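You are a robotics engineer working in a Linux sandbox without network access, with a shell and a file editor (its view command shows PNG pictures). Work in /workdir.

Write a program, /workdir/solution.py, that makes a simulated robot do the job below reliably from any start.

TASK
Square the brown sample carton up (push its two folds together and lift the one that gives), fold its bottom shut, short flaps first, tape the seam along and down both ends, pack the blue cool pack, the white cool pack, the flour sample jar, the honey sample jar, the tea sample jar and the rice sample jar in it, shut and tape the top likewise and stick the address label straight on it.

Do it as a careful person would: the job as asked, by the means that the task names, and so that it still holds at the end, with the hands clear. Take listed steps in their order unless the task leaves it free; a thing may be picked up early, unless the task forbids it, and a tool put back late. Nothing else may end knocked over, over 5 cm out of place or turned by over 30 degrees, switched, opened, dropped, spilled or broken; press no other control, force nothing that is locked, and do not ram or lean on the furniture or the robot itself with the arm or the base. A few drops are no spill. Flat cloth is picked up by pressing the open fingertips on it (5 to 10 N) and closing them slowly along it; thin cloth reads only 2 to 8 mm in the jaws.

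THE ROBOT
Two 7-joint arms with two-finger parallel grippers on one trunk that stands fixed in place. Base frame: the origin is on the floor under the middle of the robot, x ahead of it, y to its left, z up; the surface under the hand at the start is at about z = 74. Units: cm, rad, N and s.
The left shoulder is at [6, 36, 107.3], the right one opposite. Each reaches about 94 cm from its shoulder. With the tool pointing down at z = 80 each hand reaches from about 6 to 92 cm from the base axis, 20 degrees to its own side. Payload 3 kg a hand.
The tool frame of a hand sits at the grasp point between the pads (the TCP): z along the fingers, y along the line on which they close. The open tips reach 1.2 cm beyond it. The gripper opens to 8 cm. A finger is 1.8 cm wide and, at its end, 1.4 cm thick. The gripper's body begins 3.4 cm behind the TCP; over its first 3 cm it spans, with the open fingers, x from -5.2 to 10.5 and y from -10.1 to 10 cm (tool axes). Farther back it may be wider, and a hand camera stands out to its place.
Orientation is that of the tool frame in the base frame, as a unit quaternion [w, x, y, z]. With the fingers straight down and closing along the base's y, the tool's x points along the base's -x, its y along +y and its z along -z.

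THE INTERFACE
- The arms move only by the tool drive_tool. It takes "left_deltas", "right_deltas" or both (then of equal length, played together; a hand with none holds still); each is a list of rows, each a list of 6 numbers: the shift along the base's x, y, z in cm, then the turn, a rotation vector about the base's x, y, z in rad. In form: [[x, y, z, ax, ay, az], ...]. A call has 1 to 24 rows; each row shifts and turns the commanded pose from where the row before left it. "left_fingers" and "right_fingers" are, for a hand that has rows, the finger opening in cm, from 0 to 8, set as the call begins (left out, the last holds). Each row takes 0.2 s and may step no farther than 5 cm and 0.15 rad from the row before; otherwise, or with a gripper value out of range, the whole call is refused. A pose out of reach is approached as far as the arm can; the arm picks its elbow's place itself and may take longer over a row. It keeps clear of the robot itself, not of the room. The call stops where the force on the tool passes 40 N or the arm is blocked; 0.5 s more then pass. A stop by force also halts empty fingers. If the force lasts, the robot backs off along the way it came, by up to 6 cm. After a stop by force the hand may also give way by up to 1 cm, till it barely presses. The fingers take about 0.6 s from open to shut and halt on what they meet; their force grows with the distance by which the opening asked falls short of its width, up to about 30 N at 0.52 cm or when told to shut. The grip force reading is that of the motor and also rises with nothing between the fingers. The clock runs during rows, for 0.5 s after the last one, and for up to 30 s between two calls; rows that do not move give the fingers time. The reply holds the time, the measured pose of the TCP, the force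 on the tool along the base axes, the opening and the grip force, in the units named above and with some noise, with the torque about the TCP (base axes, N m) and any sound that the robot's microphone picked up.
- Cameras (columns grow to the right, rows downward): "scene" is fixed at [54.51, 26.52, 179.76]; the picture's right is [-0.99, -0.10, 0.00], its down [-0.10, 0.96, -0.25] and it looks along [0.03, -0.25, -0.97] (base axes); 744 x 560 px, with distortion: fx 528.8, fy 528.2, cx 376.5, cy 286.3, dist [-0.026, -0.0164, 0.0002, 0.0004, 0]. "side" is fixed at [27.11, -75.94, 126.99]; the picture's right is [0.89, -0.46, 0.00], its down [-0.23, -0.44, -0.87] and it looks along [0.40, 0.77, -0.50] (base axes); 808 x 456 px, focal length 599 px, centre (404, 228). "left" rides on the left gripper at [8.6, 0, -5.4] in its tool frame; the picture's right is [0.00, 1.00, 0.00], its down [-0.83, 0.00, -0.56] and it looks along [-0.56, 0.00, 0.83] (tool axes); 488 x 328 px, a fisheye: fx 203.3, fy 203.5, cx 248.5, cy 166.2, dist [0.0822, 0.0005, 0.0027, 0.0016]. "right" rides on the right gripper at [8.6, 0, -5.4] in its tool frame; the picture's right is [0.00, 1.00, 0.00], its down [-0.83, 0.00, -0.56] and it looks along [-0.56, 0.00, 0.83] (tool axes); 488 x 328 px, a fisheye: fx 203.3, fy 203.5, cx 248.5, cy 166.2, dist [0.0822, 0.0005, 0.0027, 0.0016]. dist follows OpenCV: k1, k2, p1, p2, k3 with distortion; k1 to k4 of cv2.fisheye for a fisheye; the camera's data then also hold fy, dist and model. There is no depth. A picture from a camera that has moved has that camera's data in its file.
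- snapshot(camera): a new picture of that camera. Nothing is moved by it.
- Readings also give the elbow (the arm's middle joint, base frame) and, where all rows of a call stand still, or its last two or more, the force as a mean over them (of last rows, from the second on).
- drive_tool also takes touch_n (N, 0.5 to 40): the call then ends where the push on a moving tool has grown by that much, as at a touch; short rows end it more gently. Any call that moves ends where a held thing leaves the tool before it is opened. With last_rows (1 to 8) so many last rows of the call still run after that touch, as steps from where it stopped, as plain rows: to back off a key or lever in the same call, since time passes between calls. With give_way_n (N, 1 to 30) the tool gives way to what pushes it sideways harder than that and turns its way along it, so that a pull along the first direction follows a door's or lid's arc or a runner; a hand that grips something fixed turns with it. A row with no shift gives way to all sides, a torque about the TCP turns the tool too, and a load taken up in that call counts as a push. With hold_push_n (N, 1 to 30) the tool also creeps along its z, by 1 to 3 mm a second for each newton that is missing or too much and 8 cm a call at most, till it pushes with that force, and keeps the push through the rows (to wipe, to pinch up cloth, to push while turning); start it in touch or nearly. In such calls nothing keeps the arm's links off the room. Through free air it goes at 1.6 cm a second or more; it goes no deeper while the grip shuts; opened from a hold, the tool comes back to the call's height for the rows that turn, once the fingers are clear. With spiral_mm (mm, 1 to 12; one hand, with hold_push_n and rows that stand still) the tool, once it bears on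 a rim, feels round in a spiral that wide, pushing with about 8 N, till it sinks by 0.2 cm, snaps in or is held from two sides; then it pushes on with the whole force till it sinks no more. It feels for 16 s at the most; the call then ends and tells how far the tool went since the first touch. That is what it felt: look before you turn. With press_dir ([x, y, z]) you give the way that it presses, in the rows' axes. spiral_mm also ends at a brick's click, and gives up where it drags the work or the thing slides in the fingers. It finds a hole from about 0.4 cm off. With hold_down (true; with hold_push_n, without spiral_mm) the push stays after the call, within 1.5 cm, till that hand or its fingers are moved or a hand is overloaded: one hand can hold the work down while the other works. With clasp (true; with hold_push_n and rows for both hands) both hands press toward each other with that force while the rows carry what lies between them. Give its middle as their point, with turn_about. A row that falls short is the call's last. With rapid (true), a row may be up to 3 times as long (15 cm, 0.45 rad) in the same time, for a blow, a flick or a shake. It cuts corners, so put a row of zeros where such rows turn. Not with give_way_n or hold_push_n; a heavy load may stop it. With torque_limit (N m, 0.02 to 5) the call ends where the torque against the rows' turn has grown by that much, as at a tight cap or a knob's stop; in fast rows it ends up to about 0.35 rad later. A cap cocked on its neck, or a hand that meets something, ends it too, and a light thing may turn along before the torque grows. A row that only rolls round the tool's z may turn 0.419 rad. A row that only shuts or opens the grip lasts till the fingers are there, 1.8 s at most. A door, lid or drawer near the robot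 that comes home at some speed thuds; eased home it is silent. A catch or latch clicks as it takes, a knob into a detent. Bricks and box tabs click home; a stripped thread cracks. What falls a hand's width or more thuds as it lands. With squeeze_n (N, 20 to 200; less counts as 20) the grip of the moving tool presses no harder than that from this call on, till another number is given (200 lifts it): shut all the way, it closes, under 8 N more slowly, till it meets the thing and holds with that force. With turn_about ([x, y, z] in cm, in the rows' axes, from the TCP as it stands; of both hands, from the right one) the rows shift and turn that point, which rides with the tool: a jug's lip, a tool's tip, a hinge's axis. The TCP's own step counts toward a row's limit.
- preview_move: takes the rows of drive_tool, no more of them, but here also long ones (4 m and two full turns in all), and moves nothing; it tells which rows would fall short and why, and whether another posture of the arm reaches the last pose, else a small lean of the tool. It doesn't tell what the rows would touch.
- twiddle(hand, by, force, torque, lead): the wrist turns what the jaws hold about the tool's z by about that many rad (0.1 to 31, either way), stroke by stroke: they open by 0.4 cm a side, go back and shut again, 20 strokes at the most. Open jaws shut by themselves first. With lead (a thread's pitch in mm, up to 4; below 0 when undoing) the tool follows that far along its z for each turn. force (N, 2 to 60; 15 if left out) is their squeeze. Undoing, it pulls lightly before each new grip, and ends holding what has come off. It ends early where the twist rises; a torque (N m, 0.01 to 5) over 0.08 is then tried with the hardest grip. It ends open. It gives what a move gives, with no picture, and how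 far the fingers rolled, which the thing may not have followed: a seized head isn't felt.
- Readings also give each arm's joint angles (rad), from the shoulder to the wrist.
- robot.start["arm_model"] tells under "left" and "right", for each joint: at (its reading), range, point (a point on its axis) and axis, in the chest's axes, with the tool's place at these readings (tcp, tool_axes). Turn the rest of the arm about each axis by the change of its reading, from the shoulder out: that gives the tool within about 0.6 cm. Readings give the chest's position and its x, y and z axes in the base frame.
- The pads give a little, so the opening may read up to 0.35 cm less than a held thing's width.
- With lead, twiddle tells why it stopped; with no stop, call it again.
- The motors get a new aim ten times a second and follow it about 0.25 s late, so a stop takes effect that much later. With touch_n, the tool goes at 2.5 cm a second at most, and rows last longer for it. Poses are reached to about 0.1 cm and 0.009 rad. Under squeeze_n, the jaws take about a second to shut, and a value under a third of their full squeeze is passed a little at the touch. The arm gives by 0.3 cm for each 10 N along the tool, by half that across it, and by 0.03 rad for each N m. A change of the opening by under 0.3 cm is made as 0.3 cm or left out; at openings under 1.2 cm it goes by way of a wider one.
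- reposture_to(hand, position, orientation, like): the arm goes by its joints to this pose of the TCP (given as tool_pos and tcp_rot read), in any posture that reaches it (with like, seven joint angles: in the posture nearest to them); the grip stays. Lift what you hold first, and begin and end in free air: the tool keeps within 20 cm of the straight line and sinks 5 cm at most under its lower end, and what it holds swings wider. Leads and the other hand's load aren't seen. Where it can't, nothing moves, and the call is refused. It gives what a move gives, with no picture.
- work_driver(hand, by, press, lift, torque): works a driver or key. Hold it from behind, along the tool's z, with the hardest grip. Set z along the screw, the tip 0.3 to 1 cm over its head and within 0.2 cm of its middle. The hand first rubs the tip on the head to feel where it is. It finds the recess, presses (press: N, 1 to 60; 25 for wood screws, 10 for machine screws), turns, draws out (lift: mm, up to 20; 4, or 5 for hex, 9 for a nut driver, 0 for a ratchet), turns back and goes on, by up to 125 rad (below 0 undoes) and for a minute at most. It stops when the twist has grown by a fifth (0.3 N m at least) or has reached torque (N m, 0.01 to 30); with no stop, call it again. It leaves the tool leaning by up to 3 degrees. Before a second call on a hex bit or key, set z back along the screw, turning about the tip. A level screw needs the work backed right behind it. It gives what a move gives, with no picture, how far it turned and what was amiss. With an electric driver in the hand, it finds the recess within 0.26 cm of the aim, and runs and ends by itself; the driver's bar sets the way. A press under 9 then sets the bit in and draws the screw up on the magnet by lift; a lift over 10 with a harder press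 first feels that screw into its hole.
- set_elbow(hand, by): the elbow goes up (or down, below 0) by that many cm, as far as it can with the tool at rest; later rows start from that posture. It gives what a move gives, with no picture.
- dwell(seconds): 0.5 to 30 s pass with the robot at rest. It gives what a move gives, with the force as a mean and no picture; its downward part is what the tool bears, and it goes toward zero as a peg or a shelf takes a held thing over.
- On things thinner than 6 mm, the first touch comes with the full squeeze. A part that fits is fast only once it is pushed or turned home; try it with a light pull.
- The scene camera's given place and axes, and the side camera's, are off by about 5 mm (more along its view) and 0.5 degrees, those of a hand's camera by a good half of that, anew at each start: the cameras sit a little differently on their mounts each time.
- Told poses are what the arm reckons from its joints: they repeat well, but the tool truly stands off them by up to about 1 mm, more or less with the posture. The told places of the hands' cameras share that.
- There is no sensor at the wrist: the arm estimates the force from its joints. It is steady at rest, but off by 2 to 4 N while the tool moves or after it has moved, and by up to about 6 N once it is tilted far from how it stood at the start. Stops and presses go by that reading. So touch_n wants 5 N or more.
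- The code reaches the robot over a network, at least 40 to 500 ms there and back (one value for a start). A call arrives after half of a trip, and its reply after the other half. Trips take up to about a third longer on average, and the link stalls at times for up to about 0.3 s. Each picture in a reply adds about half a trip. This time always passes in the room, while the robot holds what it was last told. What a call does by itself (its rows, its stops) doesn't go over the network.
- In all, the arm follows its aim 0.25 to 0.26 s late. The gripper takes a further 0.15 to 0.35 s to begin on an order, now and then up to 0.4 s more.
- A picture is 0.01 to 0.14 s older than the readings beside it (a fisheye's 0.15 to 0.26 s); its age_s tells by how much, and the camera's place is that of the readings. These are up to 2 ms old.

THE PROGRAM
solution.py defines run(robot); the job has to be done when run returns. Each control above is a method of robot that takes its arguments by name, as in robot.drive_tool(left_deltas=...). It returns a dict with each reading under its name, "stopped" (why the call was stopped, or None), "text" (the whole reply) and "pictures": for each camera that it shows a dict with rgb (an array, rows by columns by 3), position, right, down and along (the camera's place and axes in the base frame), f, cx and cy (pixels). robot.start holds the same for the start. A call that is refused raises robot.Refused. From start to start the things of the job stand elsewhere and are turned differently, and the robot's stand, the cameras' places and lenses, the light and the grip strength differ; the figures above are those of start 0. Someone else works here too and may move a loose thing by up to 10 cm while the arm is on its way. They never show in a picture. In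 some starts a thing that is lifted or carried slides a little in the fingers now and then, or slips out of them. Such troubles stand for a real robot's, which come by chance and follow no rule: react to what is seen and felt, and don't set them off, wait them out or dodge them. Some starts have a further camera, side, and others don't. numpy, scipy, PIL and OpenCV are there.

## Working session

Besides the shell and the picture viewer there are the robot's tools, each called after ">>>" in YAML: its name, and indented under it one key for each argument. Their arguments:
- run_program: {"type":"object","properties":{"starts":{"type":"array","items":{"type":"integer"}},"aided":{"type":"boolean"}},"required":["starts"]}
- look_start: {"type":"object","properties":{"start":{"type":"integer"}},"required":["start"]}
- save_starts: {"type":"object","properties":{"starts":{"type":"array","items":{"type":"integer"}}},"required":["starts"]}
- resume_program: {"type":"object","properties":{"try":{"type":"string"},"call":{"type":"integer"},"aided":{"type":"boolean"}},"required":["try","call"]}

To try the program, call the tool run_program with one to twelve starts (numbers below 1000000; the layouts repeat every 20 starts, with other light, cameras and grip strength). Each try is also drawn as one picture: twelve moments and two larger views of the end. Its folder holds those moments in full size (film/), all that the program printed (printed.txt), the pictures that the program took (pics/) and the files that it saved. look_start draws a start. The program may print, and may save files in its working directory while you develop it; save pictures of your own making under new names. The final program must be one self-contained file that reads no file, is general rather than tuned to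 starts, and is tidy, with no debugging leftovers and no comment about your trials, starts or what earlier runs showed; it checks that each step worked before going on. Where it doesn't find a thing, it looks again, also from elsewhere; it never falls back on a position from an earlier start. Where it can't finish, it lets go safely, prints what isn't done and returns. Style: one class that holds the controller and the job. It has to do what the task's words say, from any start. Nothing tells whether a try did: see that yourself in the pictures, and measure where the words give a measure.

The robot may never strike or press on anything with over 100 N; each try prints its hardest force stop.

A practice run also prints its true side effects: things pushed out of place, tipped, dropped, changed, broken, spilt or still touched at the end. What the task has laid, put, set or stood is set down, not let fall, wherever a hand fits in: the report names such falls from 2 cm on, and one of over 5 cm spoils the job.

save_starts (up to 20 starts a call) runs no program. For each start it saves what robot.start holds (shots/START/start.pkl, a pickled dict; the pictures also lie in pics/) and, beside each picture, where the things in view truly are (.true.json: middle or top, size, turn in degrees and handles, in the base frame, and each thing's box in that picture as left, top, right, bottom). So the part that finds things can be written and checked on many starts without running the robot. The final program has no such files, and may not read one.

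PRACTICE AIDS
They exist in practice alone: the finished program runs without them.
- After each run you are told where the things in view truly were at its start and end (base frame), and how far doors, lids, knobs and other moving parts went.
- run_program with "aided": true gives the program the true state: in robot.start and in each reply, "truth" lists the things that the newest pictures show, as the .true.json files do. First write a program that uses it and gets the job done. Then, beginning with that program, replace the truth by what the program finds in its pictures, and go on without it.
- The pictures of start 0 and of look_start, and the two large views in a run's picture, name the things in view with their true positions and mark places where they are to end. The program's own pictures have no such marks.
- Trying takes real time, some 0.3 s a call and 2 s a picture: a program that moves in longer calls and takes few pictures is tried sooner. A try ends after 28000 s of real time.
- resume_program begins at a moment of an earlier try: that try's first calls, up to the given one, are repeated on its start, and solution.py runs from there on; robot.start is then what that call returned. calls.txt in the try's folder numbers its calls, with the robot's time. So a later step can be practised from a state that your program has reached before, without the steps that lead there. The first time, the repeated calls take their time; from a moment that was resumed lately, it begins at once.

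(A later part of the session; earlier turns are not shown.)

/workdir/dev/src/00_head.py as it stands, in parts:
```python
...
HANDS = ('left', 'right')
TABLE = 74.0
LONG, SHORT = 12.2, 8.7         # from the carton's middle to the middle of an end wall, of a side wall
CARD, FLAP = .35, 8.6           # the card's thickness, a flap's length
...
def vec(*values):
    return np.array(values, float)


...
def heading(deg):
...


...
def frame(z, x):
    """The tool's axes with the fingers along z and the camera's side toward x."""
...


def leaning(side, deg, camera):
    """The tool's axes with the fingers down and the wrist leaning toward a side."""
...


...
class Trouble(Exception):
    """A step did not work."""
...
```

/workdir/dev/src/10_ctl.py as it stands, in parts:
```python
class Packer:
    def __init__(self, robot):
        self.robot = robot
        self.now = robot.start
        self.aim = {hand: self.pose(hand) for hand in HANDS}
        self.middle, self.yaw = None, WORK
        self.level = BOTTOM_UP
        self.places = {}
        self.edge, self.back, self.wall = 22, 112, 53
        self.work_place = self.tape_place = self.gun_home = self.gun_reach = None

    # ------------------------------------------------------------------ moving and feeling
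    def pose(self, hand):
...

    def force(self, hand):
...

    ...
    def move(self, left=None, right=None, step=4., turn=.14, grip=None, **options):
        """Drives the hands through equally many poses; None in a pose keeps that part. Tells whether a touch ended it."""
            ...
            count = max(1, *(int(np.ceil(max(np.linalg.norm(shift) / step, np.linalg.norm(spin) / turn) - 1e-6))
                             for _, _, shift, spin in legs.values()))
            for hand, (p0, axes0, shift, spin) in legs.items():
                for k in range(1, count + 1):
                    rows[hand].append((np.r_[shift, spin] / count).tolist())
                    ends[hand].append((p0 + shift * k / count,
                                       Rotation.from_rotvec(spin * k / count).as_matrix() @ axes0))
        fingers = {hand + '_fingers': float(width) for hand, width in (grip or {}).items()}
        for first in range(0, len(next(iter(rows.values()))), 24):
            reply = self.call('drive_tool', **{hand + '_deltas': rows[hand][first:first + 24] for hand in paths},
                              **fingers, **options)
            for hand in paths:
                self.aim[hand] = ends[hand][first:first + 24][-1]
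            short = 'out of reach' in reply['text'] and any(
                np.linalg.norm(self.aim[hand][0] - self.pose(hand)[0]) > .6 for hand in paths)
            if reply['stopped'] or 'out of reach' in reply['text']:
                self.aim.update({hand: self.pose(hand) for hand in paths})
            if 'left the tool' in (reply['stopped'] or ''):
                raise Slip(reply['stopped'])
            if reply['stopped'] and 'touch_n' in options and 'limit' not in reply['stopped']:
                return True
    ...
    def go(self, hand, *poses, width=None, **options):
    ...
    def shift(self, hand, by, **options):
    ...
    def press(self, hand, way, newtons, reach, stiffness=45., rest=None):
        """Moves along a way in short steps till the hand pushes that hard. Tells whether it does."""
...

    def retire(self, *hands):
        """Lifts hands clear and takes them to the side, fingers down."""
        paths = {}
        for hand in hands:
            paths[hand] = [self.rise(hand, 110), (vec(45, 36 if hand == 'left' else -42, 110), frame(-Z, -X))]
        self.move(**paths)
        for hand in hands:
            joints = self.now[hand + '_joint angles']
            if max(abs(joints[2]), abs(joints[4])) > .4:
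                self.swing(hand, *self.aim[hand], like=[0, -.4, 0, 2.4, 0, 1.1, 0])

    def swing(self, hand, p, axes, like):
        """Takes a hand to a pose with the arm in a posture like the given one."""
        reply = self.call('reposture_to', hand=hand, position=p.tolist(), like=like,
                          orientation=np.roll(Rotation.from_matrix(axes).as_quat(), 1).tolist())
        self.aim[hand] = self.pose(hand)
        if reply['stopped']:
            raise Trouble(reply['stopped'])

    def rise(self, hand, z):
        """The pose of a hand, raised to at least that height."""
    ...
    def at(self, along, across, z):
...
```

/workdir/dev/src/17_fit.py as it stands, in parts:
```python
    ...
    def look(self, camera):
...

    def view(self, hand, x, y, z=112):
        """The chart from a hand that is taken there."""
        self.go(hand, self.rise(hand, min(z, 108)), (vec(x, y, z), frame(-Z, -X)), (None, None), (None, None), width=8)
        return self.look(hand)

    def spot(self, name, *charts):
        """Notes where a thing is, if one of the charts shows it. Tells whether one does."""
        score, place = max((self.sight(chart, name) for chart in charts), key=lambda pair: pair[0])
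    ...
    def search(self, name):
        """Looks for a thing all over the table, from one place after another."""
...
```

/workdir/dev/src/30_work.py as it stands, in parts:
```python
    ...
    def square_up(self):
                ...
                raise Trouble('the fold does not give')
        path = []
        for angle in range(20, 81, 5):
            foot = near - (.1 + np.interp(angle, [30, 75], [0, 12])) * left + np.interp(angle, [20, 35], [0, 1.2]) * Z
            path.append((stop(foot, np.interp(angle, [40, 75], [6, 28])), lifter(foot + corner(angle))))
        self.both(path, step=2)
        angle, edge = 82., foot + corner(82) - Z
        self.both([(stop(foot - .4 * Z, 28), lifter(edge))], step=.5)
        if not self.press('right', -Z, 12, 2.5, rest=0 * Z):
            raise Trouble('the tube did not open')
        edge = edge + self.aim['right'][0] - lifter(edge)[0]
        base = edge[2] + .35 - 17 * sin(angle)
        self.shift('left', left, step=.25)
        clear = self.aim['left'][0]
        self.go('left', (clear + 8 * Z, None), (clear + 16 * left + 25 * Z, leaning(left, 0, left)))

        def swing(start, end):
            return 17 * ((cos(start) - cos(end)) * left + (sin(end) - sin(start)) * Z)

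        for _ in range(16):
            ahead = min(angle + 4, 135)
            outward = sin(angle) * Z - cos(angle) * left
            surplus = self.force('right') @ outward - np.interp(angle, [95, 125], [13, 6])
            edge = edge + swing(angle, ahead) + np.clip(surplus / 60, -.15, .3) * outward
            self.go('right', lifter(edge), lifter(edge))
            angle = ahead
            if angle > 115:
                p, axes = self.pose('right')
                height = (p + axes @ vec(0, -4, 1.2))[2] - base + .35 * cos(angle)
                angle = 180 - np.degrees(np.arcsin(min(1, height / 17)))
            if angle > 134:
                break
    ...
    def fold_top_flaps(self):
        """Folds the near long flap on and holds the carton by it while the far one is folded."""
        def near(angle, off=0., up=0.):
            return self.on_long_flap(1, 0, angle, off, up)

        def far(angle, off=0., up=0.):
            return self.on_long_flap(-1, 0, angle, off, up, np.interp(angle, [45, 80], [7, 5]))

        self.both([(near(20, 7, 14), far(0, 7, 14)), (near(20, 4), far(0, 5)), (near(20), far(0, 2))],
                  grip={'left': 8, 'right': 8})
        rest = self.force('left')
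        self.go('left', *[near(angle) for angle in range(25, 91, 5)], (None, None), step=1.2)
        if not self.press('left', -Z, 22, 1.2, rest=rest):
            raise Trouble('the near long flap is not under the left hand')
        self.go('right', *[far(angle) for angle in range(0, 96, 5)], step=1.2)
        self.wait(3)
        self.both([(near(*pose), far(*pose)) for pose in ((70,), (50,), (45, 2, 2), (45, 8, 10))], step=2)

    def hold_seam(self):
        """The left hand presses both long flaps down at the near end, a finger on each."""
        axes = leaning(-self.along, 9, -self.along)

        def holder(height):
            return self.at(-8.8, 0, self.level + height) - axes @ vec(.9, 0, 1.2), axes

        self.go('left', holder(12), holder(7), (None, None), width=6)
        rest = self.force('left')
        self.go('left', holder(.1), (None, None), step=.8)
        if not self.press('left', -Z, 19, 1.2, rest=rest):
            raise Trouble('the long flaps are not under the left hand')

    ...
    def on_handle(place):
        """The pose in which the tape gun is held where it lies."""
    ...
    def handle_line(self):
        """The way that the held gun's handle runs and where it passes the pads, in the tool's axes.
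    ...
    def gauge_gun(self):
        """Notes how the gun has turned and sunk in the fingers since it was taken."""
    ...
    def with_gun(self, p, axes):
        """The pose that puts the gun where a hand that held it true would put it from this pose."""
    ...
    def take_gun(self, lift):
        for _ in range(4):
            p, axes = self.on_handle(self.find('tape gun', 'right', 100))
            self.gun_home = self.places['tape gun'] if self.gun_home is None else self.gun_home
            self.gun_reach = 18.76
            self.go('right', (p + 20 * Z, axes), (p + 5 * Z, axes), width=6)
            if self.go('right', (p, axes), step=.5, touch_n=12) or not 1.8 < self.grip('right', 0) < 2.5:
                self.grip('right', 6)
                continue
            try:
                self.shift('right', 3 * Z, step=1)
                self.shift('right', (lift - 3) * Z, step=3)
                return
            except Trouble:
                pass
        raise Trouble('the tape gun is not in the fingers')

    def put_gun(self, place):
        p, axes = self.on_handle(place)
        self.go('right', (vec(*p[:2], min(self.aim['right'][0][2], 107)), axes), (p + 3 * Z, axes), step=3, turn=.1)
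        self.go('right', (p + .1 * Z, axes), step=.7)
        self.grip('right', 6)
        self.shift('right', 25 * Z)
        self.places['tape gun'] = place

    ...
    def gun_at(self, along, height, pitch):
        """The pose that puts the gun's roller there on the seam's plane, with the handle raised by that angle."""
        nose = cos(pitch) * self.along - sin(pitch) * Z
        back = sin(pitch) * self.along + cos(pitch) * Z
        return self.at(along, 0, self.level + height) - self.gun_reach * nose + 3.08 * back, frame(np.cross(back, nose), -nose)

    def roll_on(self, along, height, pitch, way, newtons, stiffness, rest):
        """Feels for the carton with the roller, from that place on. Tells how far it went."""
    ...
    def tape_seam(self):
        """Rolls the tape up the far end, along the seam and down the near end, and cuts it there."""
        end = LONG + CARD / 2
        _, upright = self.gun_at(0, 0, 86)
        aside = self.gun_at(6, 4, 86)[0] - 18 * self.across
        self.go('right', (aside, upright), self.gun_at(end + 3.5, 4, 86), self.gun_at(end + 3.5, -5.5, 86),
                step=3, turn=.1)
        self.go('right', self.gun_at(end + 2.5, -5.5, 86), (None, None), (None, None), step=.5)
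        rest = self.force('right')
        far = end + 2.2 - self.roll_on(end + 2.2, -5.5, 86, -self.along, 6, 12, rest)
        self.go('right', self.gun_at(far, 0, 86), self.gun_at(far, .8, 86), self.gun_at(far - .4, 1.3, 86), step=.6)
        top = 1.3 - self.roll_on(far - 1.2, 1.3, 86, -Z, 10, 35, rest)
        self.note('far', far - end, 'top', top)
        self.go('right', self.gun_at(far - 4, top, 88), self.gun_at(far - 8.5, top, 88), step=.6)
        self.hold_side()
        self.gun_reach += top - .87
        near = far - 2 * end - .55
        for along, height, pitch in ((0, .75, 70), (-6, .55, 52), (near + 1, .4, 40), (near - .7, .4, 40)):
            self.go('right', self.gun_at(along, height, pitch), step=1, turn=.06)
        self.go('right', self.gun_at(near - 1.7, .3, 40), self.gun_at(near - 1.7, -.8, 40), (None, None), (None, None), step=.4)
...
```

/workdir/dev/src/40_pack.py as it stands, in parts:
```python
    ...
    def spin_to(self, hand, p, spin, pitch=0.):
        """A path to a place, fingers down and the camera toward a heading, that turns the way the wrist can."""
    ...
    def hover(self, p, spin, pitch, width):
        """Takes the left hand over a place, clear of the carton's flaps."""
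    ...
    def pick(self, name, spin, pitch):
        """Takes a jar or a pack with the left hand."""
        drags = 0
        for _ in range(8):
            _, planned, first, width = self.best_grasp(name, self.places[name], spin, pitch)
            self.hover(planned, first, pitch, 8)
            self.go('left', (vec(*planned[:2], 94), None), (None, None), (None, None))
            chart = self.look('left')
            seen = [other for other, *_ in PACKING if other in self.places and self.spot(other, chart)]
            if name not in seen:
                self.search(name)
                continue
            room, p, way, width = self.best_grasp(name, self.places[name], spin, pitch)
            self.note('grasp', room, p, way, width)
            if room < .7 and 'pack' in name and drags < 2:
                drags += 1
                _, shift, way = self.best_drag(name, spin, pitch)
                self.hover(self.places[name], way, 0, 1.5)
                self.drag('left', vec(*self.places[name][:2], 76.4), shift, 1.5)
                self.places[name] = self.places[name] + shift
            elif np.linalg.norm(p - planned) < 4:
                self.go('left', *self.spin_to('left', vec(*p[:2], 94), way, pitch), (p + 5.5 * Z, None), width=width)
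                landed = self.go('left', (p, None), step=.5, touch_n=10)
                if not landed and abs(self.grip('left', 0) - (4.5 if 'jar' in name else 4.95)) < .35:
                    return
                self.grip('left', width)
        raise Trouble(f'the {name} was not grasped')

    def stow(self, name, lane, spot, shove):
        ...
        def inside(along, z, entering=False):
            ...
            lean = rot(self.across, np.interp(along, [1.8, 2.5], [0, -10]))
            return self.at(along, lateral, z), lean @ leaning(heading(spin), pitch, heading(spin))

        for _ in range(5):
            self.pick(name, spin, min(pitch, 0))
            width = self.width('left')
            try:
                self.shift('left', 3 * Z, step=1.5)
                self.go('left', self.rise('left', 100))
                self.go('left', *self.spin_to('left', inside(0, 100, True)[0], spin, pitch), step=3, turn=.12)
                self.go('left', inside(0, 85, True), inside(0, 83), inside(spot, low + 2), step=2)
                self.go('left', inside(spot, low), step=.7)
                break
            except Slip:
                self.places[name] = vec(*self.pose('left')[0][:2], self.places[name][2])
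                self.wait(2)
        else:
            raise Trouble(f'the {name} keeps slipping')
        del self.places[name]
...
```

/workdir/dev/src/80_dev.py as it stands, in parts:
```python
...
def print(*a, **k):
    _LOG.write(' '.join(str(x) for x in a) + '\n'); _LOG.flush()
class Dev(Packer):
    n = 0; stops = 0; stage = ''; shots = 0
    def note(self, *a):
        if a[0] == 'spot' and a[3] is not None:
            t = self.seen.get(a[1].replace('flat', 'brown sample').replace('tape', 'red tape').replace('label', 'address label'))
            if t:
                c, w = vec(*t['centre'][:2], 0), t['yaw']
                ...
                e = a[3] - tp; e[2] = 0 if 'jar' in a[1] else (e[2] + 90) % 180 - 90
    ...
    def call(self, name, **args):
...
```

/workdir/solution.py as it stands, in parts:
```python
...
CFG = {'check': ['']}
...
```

```bash
cd /workdir/dev; grep -E "^E|TROU|Err|leant" ../runs/051*/log.txt | tr -s ' ' | cut -c1-130
```

```text
E retired [ -2.2 36.1 138.9] [ 0.01 -0.51 -0.01 2.5 -0. 1.15 0. ] [ 45. 36. 110.]
E carton [ 26.1 18.3 126. ] [ 0.6 0.72 0.41 1.11 -0.27 1.36 0.97] [ 55. -20. 105.1]
E up [ 26.1 18.4 126.1] [ 0.6 0.72 0.41 1.12 -0.27 1.35 0.97] [ 55.1 -20. 105. ]
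E spin 60 [ 22.8 37.3 135.2] [-0.35 0.31 0.59 1.77 -0.19 1.12 -1.8 ] [ 68.2 25. 105.1]
E down [ 29.3 38.6 130.1] [-0.27 0.56 0.48 1.9 -0.36 0.76 -1.69] [68.1 25. 87. ]
E up [ 22.8 37.2 135.3] [-0.34 0.31 0.57 1.77 -0.18 1.12 -1.8 ] [ 68.1 25. 105. ]
E down [ 29.3 38.4 130.1] [-0.26 0.56 0.47 1.9 -0.36 0.76 -1.69] [68.1 25. 87. ]
E inward [ 22.2 34.4 135.6] [-0. 0.27 0.2 1.78 -0.06 1.1 -1.88] [ 68. 25. 105.]
E down [ 28.6 34.3 130.8] [ 0.01 0.51 0.18 1.91 -0.13 0.73 -1.83] [68. 25. 87.]
E carton [ 24.4 17. 126.5] [ 0.75 0.69 0.16 1.12 -0.11 1.35 0.9 ] [ 55. -20. 105.]
E up [ 24.4 17.1 126.5] [ 0.75 0.69 0.17 1.12 -0.11 1.34 0.9 ] [ 54.9 -20. 105. ]
E spin 0 [ 22.4 35.7 135.5] [-0.17 0.28 0.38 1.77 -0.11 1.11 -2.9 ] [ 67.9 25.1 105. ]
E down [ 28.7 35.8 130.7] [-0.09 0.52 0.28 1.91 -0.21 0.74 -2.83] [67.9 25.1 87. ]
E up [ 22.3 35.5 135.6] [-0.14 0.28 0.35 1.78 -0.11 1.11 -2.9 ] [ 67.9 25.1 105. ]
E down [ 28.8 36.1 130.7] [-0.11 0.52 0.3 1.91 -0.22 0.74 -2.82] [67.8 25.1 87. ]
E inward [ 22. 33.3 135.6] [ 0.16 0.26 0.01 1.77 -0. 1.11 -2.96] [ 68. 25. 105.]
E down [ 28.3 32.5 130.9] [ 0.14 0.51 0.04 1.91 -0.03 0.73 -2.95] [68. 25. 87.]
E carton [ 22.5 15.6 126.7] [ 0.93 0.68 -0.12 1.13 0.08 1.34 0.82] [ 55. -19.8 105.1]
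E up [ 22.5 15.6 126.7] [ 0.93 0.68 -0.12 1.13 0.08 1.33 0.81] [ 55. -19.9 105. ]
E spin 280 [ 21.4 29.2 135.3] [ 0.68 0.31 -0.57 1.77 0.19 1.12 1.79] [ 68.1 25.1 105. ]
E down [ 27.1 25.9 130.1] [ 0.6 0.56 -0.46 1.9 0.35 0.76 1.69] [68.2 25.2 87. ]
E up [ 21.4 29.4 135.3] [ 0.66 0.3 -0.54 1.77 0.18 1.11 1.8 ] [ 68.1 25.1 105. ]
E down [ 27.1 25.7 130. ] [ 0.61 0.56 -0.47 1.89 0.36 0.77 1.68] [68.1 25.1 87. ]
E inward [ 21. 26.2 134.6] [ 0.93 0.38 -0.86 1.76 0.32 1.14 1.72] [ 68. 25. 105.]
E down [ 26.3 22.2 128.8] [ 0.82 0.64 -0.7 1.88 0.55 0.82 1.58] [68. 25. 87.1]
E carton [ 21. 14.2 126.4] [ 1.07 0.7 -0.35 1.13 0.23 1.34 0.74] [ 54.9 -20. 105.1]
E up [ 21. 14.2 126.4] [ 1.07 0.7 -0.35 1.13 0.23 1.34 0.75] [ 54.9 -20. 105. ]
[37] 80s survey L[42.4,17.8,104.8] F[1,0,0] w8.0 elb43 C[52.5,-5.7,74.2]y-88t0 lw=2 | the left forearm leant on something,up to 76
TROUBLE stopped in row 14 (left hand): the arm was blocked (forearm on something outside); the commanded pose is now the measured 
```

```bash
cd /workdir/dev
cat > sub.py <<'E'
def sub(f,a,b):
    f='/workdir/dev/src/'+f; s=open(f).read(); assert s.count(a)==1,(f,a,s.count(a)); open(f,'w').write(s.replace(a,b))
def fun(f,name,new):
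    """replace a whole method"""
    import re
    f='/workdir/dev/src/'+f; s=open(f).read()
    m=re.search(r'(    @\w+\n)?    def '+name+r'\(.*?(?=\n    (def |@|# ---)|\Z)',s,re.S); assert m,name
    new=new.strip('\n'); open(f,'w').write(s[:m.start()]+(new+'\n' if new else '')+s[m.end()+(0 if new else 1):])
E
python3 - <<'E'
from sub import *
fun('10_ctl.py','retire','''
    def retire(self, *hands):
        """Lifts hands clear and takes them to the side."""
        self.move(**{hand: [self.rise(hand, 110)] for hand in hands})
        for hand in hands:
            self.carry(hand, vec(45, 28 if hand == 'left' else -42, 110))

    def carry(self, hand, p, spin=180., pitch=0.):
        """Takes a hand high over the table to a place, with the camera toward a heading and the elbow up.

        In a plain move the elbow would drift sideways as the wrist turns, and there is a wall beside it.
        """
        if self.aim[hand][0][2] < HIGH - .5:
            self.go(hand, self.rise(hand, HIGH))
        side = 1 if hand == 'left' else -1
        inward = np.arctan2(36 - side * p[1], p[0] - 6)
        self.swing(hand, vec(p[0], p[1], max(p[2], HIGH)), leaning(heading(spin), pitch, heading(spin)),
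                   [inward, 0, 0, 2, 0, 1, inward + side * np.radians(spin - 180)])
''')
fun('10_ctl.py','swing','''
    def swing(self, hand, p, axes, like):
        """Takes a hand to a pose with the arm in a posture like the given one."""
        reply = self.call('reposture_to', hand=hand, position=p.tolist(), like=[float(joint) for joint in like],
                          orientation=np.roll(Rotation.from_matrix(axes).as_quat(), 1).tolist())
        self.aim[hand] = self.pose(hand)
        if reply['stopped']:
            raise (Slip if 'left the tool' in reply['stopped'] else Trouble)(reply['stopped'])
''')
sub('10_ctl.py','''values()))), 24):''','''values()))), ROWS):''')
sub('10_ctl.py','''rows[hand][first:first + 24] for''','''rows[hand][first:first + ROWS] for''')
sub('10_ctl.py','''ends[hand][first:first + 24][-1]''','''ends[hand][first:first + ROWS][-1]''')
sub('10_ctl.py','''self.gun_home = self.gun_reach = None
''','''self.gun_home = None
        self.gun_taken, self.gun_turn, self.gun_sunk, self.gun_reach = None, np.eye(3), 0, 0
''')
sub('00_head.py','''TABLE = 74.0
''','''ROWS = 24                       # the most that one call takes
TABLE, HIGH = 74.0, 106.0       # height of the table top, of a hand that is clear of everything
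''')
fun('17_fit.py','view','''
    def view(self, hand, x, y, z=112):
        """The chart from a hand that is taken there."""
        self.carry(hand, vec(x, y, z))
        self.go(hand, (vec(x, y, z), None), (None, None), (None, None), width=8)
        return self.look(hand)
''')
fun('40_pack.py','spin_to','')
fun('40_pack.py','hover','')
sub('40_pack.py','''            self.hover(planned, first, pitch, 8)
            self.go('left', (vec(*planned[:2], 94), None), (None, None), (None, None))
''','''            self.carry('left', planned, first, pitch)
            self.go('left', (vec(*planned[:2], 94), None), (None, None), (None, None), width=8)
''')
sub('40_pack.py','''                self.hover(self.places[name], way, 0, 1.5)
''','''                self.carry('left', self.places[name] * (1, 1, 0), way)
''')
sub('40_pack.py','''            elif np.linalg.norm(p - planned) < 4:
                self.go('left', *self.spin_to('left', vec(*p[:2], 94), way, pitch), (p + 5.5 * Z, None), width=width)
''','''            elif np.linalg.norm(p - planned) < 4:
                if abs(way - first) > 20:
                    self.carry('left', p, way, pitch)
                self.go('left', (vec(*p[:2], 94), leaning(heading(way), pitch, heading(way))), (p + 5.5 * Z, None),
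                        width=width)
''')
sub('40_pack.py','''                self.go('left', self.rise('left', 100))
                self.go('left', *self.spin_to('left', inside(0, 100, True)[0], spin, pitch), step=3, turn=.12)
                self.go('left', inside(0, 85, True),''','''                self.carry('left', inside(0, HIGH, True)[0], spin, pitch)
                self.go('left', inside(0, 100, True), inside(0, 85, True),''')
# squaring
sub('30_work.py',"self.press('right', -Z, 12, 2.5, rest=0 * Z)","self.press('right', -Z, 22, 3.5, rest=0 * Z)")
sub('30_work.py','''            surplus = self.force('right') @ outward - np.interp(angle, [95, 125], [13, 6])
''','''            if angle < 100 and self.force('right') @ outward < 5:
                raise Trouble('the tube fell shut again')
            surplus = self.force('right') @ outward - np.interp(angle, [88, 100, 125], [22, 14, 6])
''')
sub('30_work.py',"self.press('left', -Z, 19, 1.2, rest=rest)","self.press('left', -Z, 19, 2.5, rest=rest)")
sub('30_work.py',"self.press('left', -Z, 22, 1.2, rest=rest)","self.press('left', -Z, 22, 2.5, rest=rest)")
# gun
sub('30_work.py','''            try:
                self.shift('right', 3 * Z, step=1)
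                self.shift('right', (lift - 3) * Z, step=3)
''','''            try:
                self.gun_taken = self.handle_line()
                self.shift('right', 3 * Z, step=1)
                self.shift('right', (lift - 3) * Z, step=3)
                self.gauge_gun()
''')
sub('30_work.py','''        p, axes = self.on_handle(place)
        self.go('right', (vec(*p[:2], min(self.aim['right'][0][2], 107)), axes), (p + 3 * Z, axes), step=3, turn=.1)
        self.go('right', (p + .1 * Z, axes), step=.7)
''','''        p, axes = self.with_gun(*self.on_handle(place))
        self.go('right', (vec(*p[:2], min(self.aim['right'][0][2], 107)), axes), (p + 4 * Z, axes), step=3, turn=.1)
        self.gauge_gun()
        p, axes = self.with_gun(*self.on_handle(place))
        self.go('right', (p + 2 * Z, axes), (p + .1 * Z, axes), step=.7)
''')
sub('30_work.py','''        return self.at(along, 0, self.level + height) - self.gun_reach * nose + 3.08 * back, frame(np.cross(back, nose), -nose)
''','''        return self.with_gun(self.at(along, 0, self.level + height) - self.gun_reach * nose + 3.08 * back,
                             frame(np.cross(back, nose), -nose))
''')
sub('30_work.py','''        self.go('right', (aside, upright), self.gun_at(end + 3.5, 4, 86), self.gun_at(end + 3.5, -5.5, 86),
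                step=3, turn=.1)
''','''        self.go('right', (aside, upright), self.gun_at(end + 4, 4, 86), step=3, turn=.1)
        self.gauge_gun()
        self.go('right', self.gun_at(end + 4, 4, 86), self.gun_at(end + 3.5, -5.5, 86), step=3, turn=.1)
''')
sub('30_work.py','''        top = 1.3 - self.roll_on(''','''        self.gauge_gun()
        top = 1.3 - self.roll_on(''')
sub('30_work.py','''        rest = self.force('right')
        wall =''','''        self.gauge_gun()
        rest = self.force('right')
        wall =''')
sub('80_dev.py','''class Dev(Packer):''','''ROWS = CFG.get('rows', 24)
class Dev(Packer):''')
s=open('b').read().replace("    if 'budget' in a:","    if 'rows' in a: cfg['rows'] = int(a['rows'])\n    if 'budget' in a:"); open('b','w').write(s)
s=open('sm').read().replace("note (far|near|table|fold|check)","note (far|near|fold|check)|elb4|!q").replace("        if re.search(pat,l)","        if 'note gauge' in l and max(abs(float(x)) for x in re.findall(r'-?[\\d.]+(?:e-?\\d+)?',l.split(']')[0]))>1.5: print('  ',stage,l[:60])\n        if 'MOVED red' in l and stage in ('park','putgun2'): continue\n        if re.search(pat,l)").replace("if 'box off' in l]","if 'box off' in l][1:]"); open('sm','w').write(s)
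E
./b notruth rows=8 budget=1200; grep -n "spin_to\|hover" src/*.py
```

```text
(no output)
```

>>> run_program:
  starts: [2,0,1,6]
  aided: true

```text
start 2: the program ran to its end; ended at 188 s after 106 calls; force stops 1, the hardest at 44 N; side effects: out carton back bottom is still touched; picture: runs/052_start2/film.png
truly, at the start (base frame, cm): brown sample carton middle [52.5, -5.7, 74.2], turned -88.0 degrees; blue cool pack middle [50.2, 21.9, 75.2], turned -26.0 degrees; brown sample carton inside top [48.0, -5.8, 82.8], turned -88.0 degrees; white cool pack middle [68.3, 32.2, 75.2], turned 154.0 degrees; flour sample jar middle [43.7, 13.0, 76.0], turned -93.0 degrees; honey sample jar middle [52.3, 36.8, 76.0], turned -82.0 degrees; tea sample jar middle [78.6, 5.1, 76.0], turned -75.0 degrees; rice sample jar middle [61.1, 12.6, 76.0], turned 64.0 degrees; address label middle [75.0, 18.3, 81.5], turned -89.0 degrees; brown sample carton left bottom flap middle [43.3, -2.5, 74.9], turned to 0.0 degrees (shut 90.0, open 0.0); brown sample carton front bottom flap middle [43.1, -6.0, 74.2], turned to 0.0 degrees (shut 90.0, open 0.0); brown sample carton left wall middle [52.3, -2.1, 74.9], turned to 2.0 degrees (shut 90.0, open 0.0); brown sample carton back bottom flap middle [43.7, -23.0, 75.2], turned to 0.0 degrees (shut 90.0, open 0.0); brown sample carton back wall middle [53.1, -22.6, 75.2], turned to 178.0 degrees (shut 90.0, open 0.0); brown sample carton left top flap middle [61.3, -1.8, 74.9], turned to 0.0 degrees (shut 90.0, open 0.0); brown sample carton right bottom flap middle [44.2, -26.5, 74.5], turned to -0.0 degrees (shut 90.0, open 0.0)
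truly, at the end (base frame, cm): brown sample carton middle [48.9, -20.0, 87.7], turned -90.0 degrees; blue cool pack middle [50.2, 21.9, 75.2], turned -26.0 degrees; brown sample carton inside top [57.5, -19.9, 92.1], turned -90.0 degrees; white cool pack middle [68.3, 32.2, 75.2], turned 154.0 degrees; flour sample jar middle [43.7, 13.0, 76.0], turned -93.0 degrees; honey sample jar middle [52.3, 36.8, 76.0], turned -82.0 degrees; tea sample jar middle [78.6, 5.1, 76.0], turned -75.0 degrees; rice sample jar middle [61.1, 12.6, 76.0], turned 64.0 degrees; address label middle [75.0, 18.3, 81.5], turned -89.0 degrees; brown sample carton back bottom flap middle [66.2, -20.2, 97.0], turned to -0.2 degrees (shut 90.0, open 0.0); brown sample carton right bottom flap middle [57.7, -28.0, 92.4], turned to 88.6 degrees (shut 90.0, open 0.0); brown sample carton left bottom flap middle [57.4, -12.2, 92.2], turned to 91.7 degrees (shut 90.0, open 0.0); brown sample carton back wall middle [66.2, -20.2, 87.6], turned to 91.4 degrees (shut 90.0, open 0.0); brown sample carton front bottom flap middle [48.9, -20.0, 97.0], turned to 0.1 degrees (shut 90.0, open 0.0); brown sample carton right wall middle [57.6, -32.3, 87.7], turned to 88.6 degrees (shut 90.0, open 0.0); brown sample carton left wall middle [57.4, -7.9, 87.7], turned to 88.6 degrees (shut 90.0, open 0.0)
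truly, parts that move: brown sample carton left bottom flap turns from 90 (shut) to 0 (open) degrees: 0 at the start, 0 to 151 on the way, 91.7 at the end; brown sample carton front bottom flap turns from 90 (shut) to 0 (open) degrees: 0 at the start, 0 to 0.1 on the way, 0.1 at the end; brown sample carton left wall turns from 90 (shut) to 0 (open) degrees: 2 at the start, 2 to 135 on the way, 88.6 at the end; brown sample carton back bottom flap turns from 90 (shut) to 0 (open) degrees: 0 at the start, -0.3 to 0 on the way, -0.2 at the end; brown sample carton back wall turns from 90 (shut) to 0 (open) degrees: 178 at the start, 45 to 178 on the way, 91.4 at the end; brown sample carton left top flap turns from 90 (shut) to 0 (open) degrees: 0 at the start, 0 to 0 on the way, -0 at the end; brown sample carton right bottom flap turns from 90 (shut) to 0 (open) degrees: -0 at the start, -0 to 146 on the way, 88.6 at the end; brown sample carton right wall turns from 90 (shut) to 0 (open) degrees: 2 at the start, 2 to 135 on the way, 88.6 at the end

start 0: the program ran to its end; ended at 118 s after 90 calls; force stops 1, the hardest at 40 N; side effects: out carton right is still touched; picture: runs/052_start0/film.png
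truly, at the start (base frame, cm): brown sample carton middle [64.1, -9.6, 74.2], turned -91.0 degrees; blue cool pack middle [57.0, 22.4, 75.2], turned 174.0 degrees; brown sample carton inside top [59.6, -9.5, 82.8], turned -91.0 degrees; white cool pack middle [66.5, 29.7, 75.2], turned -96.0 degrees; flour sample jar middle [47.8, 0.5, 76.0], turned 0.0 degrees; honey sample jar middle [60.6, 39.3, 76.0], turned -96.0 degrees; tea sample jar middle [63.7, 9.2, 76.0], turned -168.0 degrees; rice sample jar middle [65.0, 20.2, 76.0], turned 169.0 degrees; address label middle [79.0, 12.3, 81.5], turned -68.0 degrees; brown sample carton left wall middle [64.1, -6.1, 74.9], turned to 2.0 degrees (shut 90.0, open 0.0); brown sample carton left bottom flap middle [55.1, -6.0, 74.9], turned to 0.0 degrees (shut 90.0, open 0.0); brown sample carton front bottom flap middle [54.7, -9.5, 74.2], turned to 0.0 degrees (shut 90.0, open 0.0); brown sample carton back wall middle [63.9, -26.6, 75.2], turned to 178.0 degrees (shut 90.0, open 0.0); brown sample carton back bottom flap middle [54.5, -26.4, 75.2], turned to 0.0 degrees (shut 90.0, open 0.0); brown sample carton left top flap middle [73.1, -6.2, 74.9], turned to 0.0 degrees (shut 90.0, open 0.0); brown sample carton front top flap middle [73.5, -9.7, 74.2], turned to 0.0 degrees (shut 90.0, open 0.0)
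truly, at the end (base frame, cm): brown sample carton middle [64.4, -23.6, 74.2], turned -90.0 degrees; blue cool pack middle [57.0, 22.4, 75.2], turned 174.0 degrees; brown sample carton inside top [59.9, -23.6, 82.8], turned -90.0 degrees; white cool pack middle [66.5, 29.7, 75.2], turned -96.0 degrees; flour sample jar middle [47.8, 0.5, 76.0], turned 0.0 degrees; honey sample jar middle [60.6, 39.3, 76.0], turned -96.0 degrees; tea sample jar middle [63.7, 9.2, 76.0], turned -168.0 degrees; rice sample jar middle [65.0, 20.2, 76.0], turned 169.0 degrees; address label middle [79.0, 12.3, 81.5], turned -68.0 degrees; brown sample carton back wall middle [64.4, -11.6, 86.5], turned to 45.0 degrees (shut 90.0, open 0.0); brown sample carton back bottom flap middle [55.0, -11.6, 86.5], turned to 0.0 degrees (shut 90.0, open 0.0); brown sample carton right wall middle [64.4, -29.7, 80.5], turned to 135.0 degrees (shut 90.0, open 0.0); brown sample carton back top flap middle [73.7, -11.6, 86.5], turned to 0.0 degrees (shut 90.0, open 0.0); brown sample carton right bottom flap middle [55.4, -29.8, 80.5], turned to -0.0 degrees (shut 90.0, open 0.0); brown sample carton right top flap middle [73.4, -29.7, 80.5], turned to -0.0 degrees (shut 90.0, open 0.0); brown sample carton left wall middle [64.3, -5.5, 80.2], turned to 135.0 degrees (shut 90.0, open 0.0)
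truly, parts that move: brown sample carton left wall turns from 90 (shut) to 0 (open) degrees: 2 at the start, 2 to 135 on the way, 135 at the end; brown sample carton left bottom flap turns from 90 (shut) to 0 (open) degrees: 0 at the start, 0 to 0 on the way, 0 at the end; brown sample carton front bottom flap turns from 90 (shut) to 0 (open) degrees: 0 at the start, 0 to 0.1 on the way, 0.1 at the end; brown sample carton back wall turns from 90 (shut) to 0 (open) degrees: 178 at the start, 45 to 178 on the way, 45 at the end; brown sample carton back bottom flap turns from 90 (shut) to 0 (open) degrees: 0 at the start, 0 to 0 on the way, 0 at the end; brown sample carton left top flap turns from 90 (shut) to 0 (open) degrees: 0 at the start, 0 to 0 on the way, 0 at the end; brown sample carton front top flap turns from 90 (shut) to 0 (open) degrees: 0 at the start, 0 to 0 on the way, 0 at the end; brown sample carton right bottom flap turns from 90 (shut) to 0 (open) degrees: -0 at the start, -0 to -0 on the way, -0 at the end

start 1: the program ran to its end; ended at 318 s after 212 calls; force stops 0; side effects: out carton front bottom is still touched; out gun is still touched; picture: runs/052_start1/film.png
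truly, at the start (base frame, cm): brown sample carton middle [51.8, -9.5, 74.2], turned -62.0 degrees; blue cool pack middle [36.6, 25.6, 75.2], turned -78.0 degrees; brown sample carton inside top [47.9, -11.6, 82.8], turned -62.0 degrees; white cool pack middle [62.6, 28.0, 75.2], turned 106.0 degrees; flour sample jar middle [38.1, 9.5, 76.0], turned -96.0 degrees; honey sample jar middle [49.8, 10.3, 76.0], turned -83.0 degrees; tea sample jar middle [47.4, 18.5, 76.0], turned 71.0 degrees; rice sample jar middle [49.5, 37.9, 76.0], turned 170.0 degrees; address label middle [63.0, 12.1, 81.5], turned -98.0 degrees; brown sample carton left wall middle [50.2, -6.4, 74.9], turned to 2.0 degrees (shut 90.0, open 0.0); brown sample carton left bottom flap middle [42.2, -10.7, 74.9], turned to 0.0 degrees (shut 90.0, open 0.0); brown sample carton front bottom flap middle [43.6, -14.0, 74.2], turned to 0.0 degrees (shut 90.0, open 0.0); brown sample carton left top flap middle [58.1, -2.1, 74.9], turned to 0.0 degrees (shut 90.0, open 0.0); brown sample carton front top flap middle [60.1, -5.1, 74.2], turned to 0.0 degrees (shut 90.0, open 0.0); brown sample carton back wall middle [59.9, -24.5, 75.2], turned to 178.0 degrees (shut 90.0, open 0.0); brown sample carton back bottom flap middle [51.6, -28.9, 75.2], turned to 0.0 degrees (shut 90.0, open 0.0)
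truly, at the end (base frame, cm): brown sample carton middle [54.5, -12.1, 87.6], turned -160.0 degrees; blue cool pack middle [36.6, 25.6, 75.2], turned -78.0 degrees; brown sample carton inside top [57.5, -20.2, 92.1], turned -160.0 degrees; white cool pack middle [62.6, 28.0, 75.2], turned 106.0 degrees; flour sample jar middle [38.1, 9.5, 76.0], turned -96.0 degrees; honey sample jar middle [49.8, 10.3, 76.0], turned -83.0 degrees; tea sample jar middle [47.4, 18.5, 76.0], turned 71.0 degrees; rice sample jar middle [49.5, 37.9, 76.0], turned 170.0 degrees; address label middle [63.0, 12.1, 81.5], turned -98.0 degrees; brown sample carton front bottom flap middle [56.0, -16.1, 92.7], turned to 90.2 degrees (shut 90.0, open 0.0); red tape gun middle [38.9, -26.4, 104.2], turned 20.0 degrees; brown sample carton right bottom flap middle [50.1, -23.1, 92.3], turned to 90.0 degrees (shut 90.0, open 0.0); brown sample carton left bottom flap middle [64.8, -17.5, 92.3], turned to 90.0 degrees (shut 90.0, open 0.0); brown sample carton back bottom flap middle [58.8, -24.4, 92.7], turned to 90.1 degrees (shut 90.0, open 0.0); brown sample carton right wall middle [46.0, -24.5, 87.6], turned to 89.0 degrees (shut 90.0, open 0.0); brown sample carton front top flap middle [54.5, -12.1, 78.3], turned to -0.3 degrees (shut 90.0, open 0.0)
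truly, parts that move: brown sample carton left wall turns from 90 (shut) to 0 (open) degrees: 2 at the start, 2 to 135.1 on the way, 89 at the end; brown sample carton left bottom flap turns from 90 (shut) to 0 (open) degrees: 0 at the start, 0 to 147.2 on the way, 90 at the end; brown sample carton front bottom flap turns from 90 (shut) to 0 (open) degrees: 0 at the start, 0 to 90.3 on the way, 90.2 at the end; brown sample carton left top flap turns from 90 (shut) to 0 (open) degrees: 0 at the start, 0 to 0 on the way, -0 at the end; brown sample carton front top flap turns from 90 (shut) to 0 (open) degrees: 0 at the start, -0.3 to 1.2 on the way, -0.3 at the end; brown sample carton back wall turns from 90 (shut) to 0 (open) degrees: 178 at the start, 45 to 178 on the way, 91 at the end; brown sample carton back bottom flap turns from 90 (shut) to 0 (open) degrees: 0 at the start, -0.1 to 90.3 on the way, 90.1 at the end; brown sample carton right bottom flap turns from 90 (shut) to 0 (open) degrees: -0 at the start, -0 to 148 on the way, 90 at the end

start 6: the program ran to its end; ended at 125 s after 98 calls; force stops 1, the hardest at 45 N; side effects: out carton right is still touched; picture: runs/052_start6/film.png
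truly, at the start (base frame, cm): brown sample carton middle [43.0, -12.3, 74.2], turned -84.0 degrees; blue cool pack middle [53.6, 31.8, 75.2], turned -148.0 degrees; brown sample carton inside top [38.6, -12.7, 82.8], turned -84.0 degrees; white cool pack middle [35.4, 30.0, 75.2], turned -103.0 degrees; flour sample jar middle [29.1, 2.9, 76.0], turned 32.0 degrees; honey sample jar middle [44.6, 6.3, 76.0], turned -131.0 degrees; tea sample jar middle [28.9, 12.4, 76.0], turned 73.0 degrees; rice sample jar middle [32.7, 22.1, 76.0], turned 178.0 degrees; address label middle [56.3, 14.7, 81.5], turned -92.0 degrees; brown sample carton back top flap middle [54.1, -28.2, 75.2], turned to 0.0 degrees (shut 90.0, open 0.0); label feeder middle [58.9, 14.6, 77.7], turned -92.0 degrees; brown sample carton front top flap middle [52.4, -11.3, 74.2], turned to 0.0 degrees (shut 90.0, open 0.0); brown sample carton left top flap middle [51.6, -7.8, 74.9], turned to 0.0 degrees (shut 90.0, open 0.0); brown sample carton back wall middle [44.8, -29.2, 75.2], turned to 178.0 degrees (shut 90.0, open 0.0); brown sample carton right top flap middle [54.1, -31.7, 74.5], turned to -0.0 degrees (shut 90.0, open 0.0); leaflet middle [77.1, -18.9, 87.3], turned -98.0 degrees
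truly, at the end (base frame, cm): brown sample carton middle [44.7, -25.3, 74.2], turned -83.0 degrees; blue cool pack middle [53.6, 31.8, 75.2], turned -148.0 degrees; brown sample carton inside top [40.3, -25.9, 82.8], turned -83.0 degrees; white cool pack middle [35.4, 30.0, 75.2], turned -103.0 degrees; flour sample jar middle [29.1, 2.9, 76.0], turned 32.0 degrees; honey sample jar middle [44.6, 6.3, 76.0], turned -131.0 degrees; tea sample jar middle [28.9, 12.4, 76.0], turned 73.0 degrees; rice sample jar middle [32.7, 22.1, 76.0], turned 178.0 degrees; address label middle [56.3, 14.7, 81.5], turned -92.0 degrees; brown sample carton back wall middle [43.3, -13.4, 86.5], turned to 45.0 degrees (shut 90.0, open 0.0); brown sample carton back bottom flap middle [34.0, -14.5, 86.5], turned to 0.1 degrees (shut 90.0, open 0.0); brown sample carton right wall middle [45.5, -31.4, 80.5], turned to 135.0 degrees (shut 90.0, open 0.0); brown sample carton back top flap middle [52.6, -12.3, 86.5], turned to 0.0 degrees (shut 90.0, open 0.0); brown sample carton right bottom flap middle [36.5, -32.5, 80.5], turned to -0.0 degrees (shut 90.0, open 0.0); brown sample carton right top flap middle [54.4, -30.3, 80.5], turned to -0.0 degrees (shut 90.0, open 0.0); brown sample carton left wall middle [42.5, -7.3, 80.2], turned to 135.0 degrees (shut 90.0, open 0.0)
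truly, parts that move: brown sample carton back top flap turns from 90 (shut) to 0 (open) degrees: 0 at the start, 0 to 0 on the way, 0 at the end; brown sample carton front top flap turns from 90 (shut) to 0 (open) degrees: 0 at the start, 0 to 0 on the way, 0 at the end; brown sample carton left top flap turns from 90 (shut) to 0 (open) degrees: 0 at the start, 0 to 0 on the way, 0 at the end; brown sample carton back wall turns from 90 (shut) to 0 (open) degrees: 178 at the start, 45 to 178 on the way, 45 at the end; brown sample carton right top flap turns from 90 (shut) to 0 (open) degrees: -0 at the start, -0 to -0 on the way, -0 at the end; brown sample carton right wall turns from 90 (shut) to 0 (open) degrees: 2 at the start, 2 to 135 on the way, 135 at the end; brown sample carton right bottom flap turns from 90 (shut) to 0 (open) degrees: -0 at the start, -0 to -0 on the way, -0 at the end; brown sample carton back bottom flap turns from 90 (shut) to 0 (open) degrees: 0 at the start, 0 to 0.1 on the way, 0.1 at the end
```

```bash
cd /workdir/dev; ./sm 4
```

```text
## 052_start0 last square maxoff 0
   square  note fold 0.90 [-0. -3. -0.]
   square  note fold 2.49 [0. 0. 0.]
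   [89] 118s square R[64.1,-19.7,88.1] F[-4,2,10] w8.0 | stopped in row 2 (right hand): the force on the tool passed its limit at 40 N (the readings are from after the stop)
   TROUBLE stopped in row 2 (right hand): the force on the tool passed its limit at 40 N (the readings are from after the stop)
## 052_start1 last tape maxoff 0.4
   square  note fold 2.15 [0. 0. 0.]
   [83] 127s stand L[47.6,-7.1,88.6] F[-2,-2,1] w3.0 !q5:2.77 R[63.7,-36.6,88.6] F[4,-1,0] w3.0
   [84] 128s stand L[48.9,-9.5,88.5] F[-4,-2,0] w3.0 !q5:2.79 R[62.3,-34.2,88.5] F[5,-2,0] w3.0
   [85] 129s stand L[49.0,-9.8,88.5] F[-1,-2,0] w3.0 !q5:2.80 R[62.1,-34.0,88.5] F[6,-2,0] w3.0
   [86] 130s stand L[49.1,-9.8,88.5] F[-2,-1,1] w3.0 !q5:2.80 R[62.1,-33.9,88.5] F[7,-4,-1] w3.0
   [87] 131s stand L[49.1,-9.9,88.5] F[-5,5,3] w3.0 !q5:2.80 R[62.1,-34.0,88.5] F[9,-8,0] w3.0
   [88] 133s stand L[53.5,-7.0,96.2] F[-3,4,0] w3.0 elb46 R[61.6,-33.2,96.2] F[7,-7,-1] w3.0
   [89] 136s stand L[58.5,-6.0,94.4] F[-2,5,-1] w3.0 elb44 R[60.5,-33.4,94.4] F[6,-7,0] w3.0
   [90] 137s stand L[59.9,-6.3,91.3] F[1,5,-1] w3.0 elb41 R[59.6,-33.7,91.3] F[6,-6,-1] w3.0
   [91] 138s stand L[59.8,-6.3,90.2] F[1,5,-1] w3.0 elb41 R[59.6,-33.7,90.2] F[8,-7,0] w3.0
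   [92] 140s stand L[59.8,-2.6,90.3] F[0,-1,0] w3.0 elb43 R[59.6,-37.4,90.2] F[6,0,-1] w3.0
   [93] 142s stand L[59.7,-2.6,108.2] F[0,-3,1] w3.0 elb44 R[59.7,-37.4,108.2] F[7,0,0] w3.0
   [94] 144s short L[58.4,1.2,108.4] F[-1,0,0] w8.0 elb43 R[58.3,-41.3,108.4] F[4,1,-1] w8.0
   [95] 146s short L[57.1,5.1,108.7] F[-1,2,0] w8.0 elb42 R[56.9,-45.2,108.6] F[3,-1,0] w8.0
   gun    note gauge [-0.01  2.02 -0.18] 0.055206190581103654
   tape    note gauge [-0.02  2.48 -0.27] -0.01930071830706015
   tape    note gauge [-0.01  2.46 -0.12] -0.023973126891867258
   tape  note far -0.00 top 0.64
   tape    note gauge [0.   1.99 0.1 ] -0.012915601304682722
   TROUBLE the roller does not meet the carton
## 052_start2 last swivel maxoff 3.4
   square  note fold 2.08 [0. 0. 0.]
   [105] 188s swivel R[63.6,-20.1,102.3] F[1,2,7] w5.0 | stopped in row 5 (right hand): the force on the tool passed its limit at 44 N (the readings are from after the stop)
   TROUBLE stopped in row 5 (right hand): the force on the tool passed its limit at 44 N (the readings are from after the stop)
## 052_start6 last square maxoff 0
   survey  note spot tape gun 0.44 [ 51. -51.1 357.6] err [-0.7 1.2 -1.4] BAD
   [20] 29s park R[43.0,-54.4,80.0] F[2,0,0] w0.0g22 | stopped in row 3 (right hand): the held thing left the tool
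   square  note spot flat carton 0.47 [ 43.4 -19.6 5.7] err [-0.5 1.1 -0.3] BAD
   square  note fold -0.49 [-0. -3. -0.]
   square  note spot flat carton 0.47 [ 43.4 -22.3 6.3] err [-0.6 1.2 -0.7] BAD
   square  note fold 1.92 [0. 0. 0.]
   [97] 125s square R[43.9,-21.5,88.0] F[-2,2,6] w8.0 | stopped in row 2 (right hand): the force on the tool passed its limit at 45 N (the readings are from after the stop)
   TROUBLE stopped in row 2 (right hand): the force on the tool passed its limit at 45 N (the readings are from after the stop)
```

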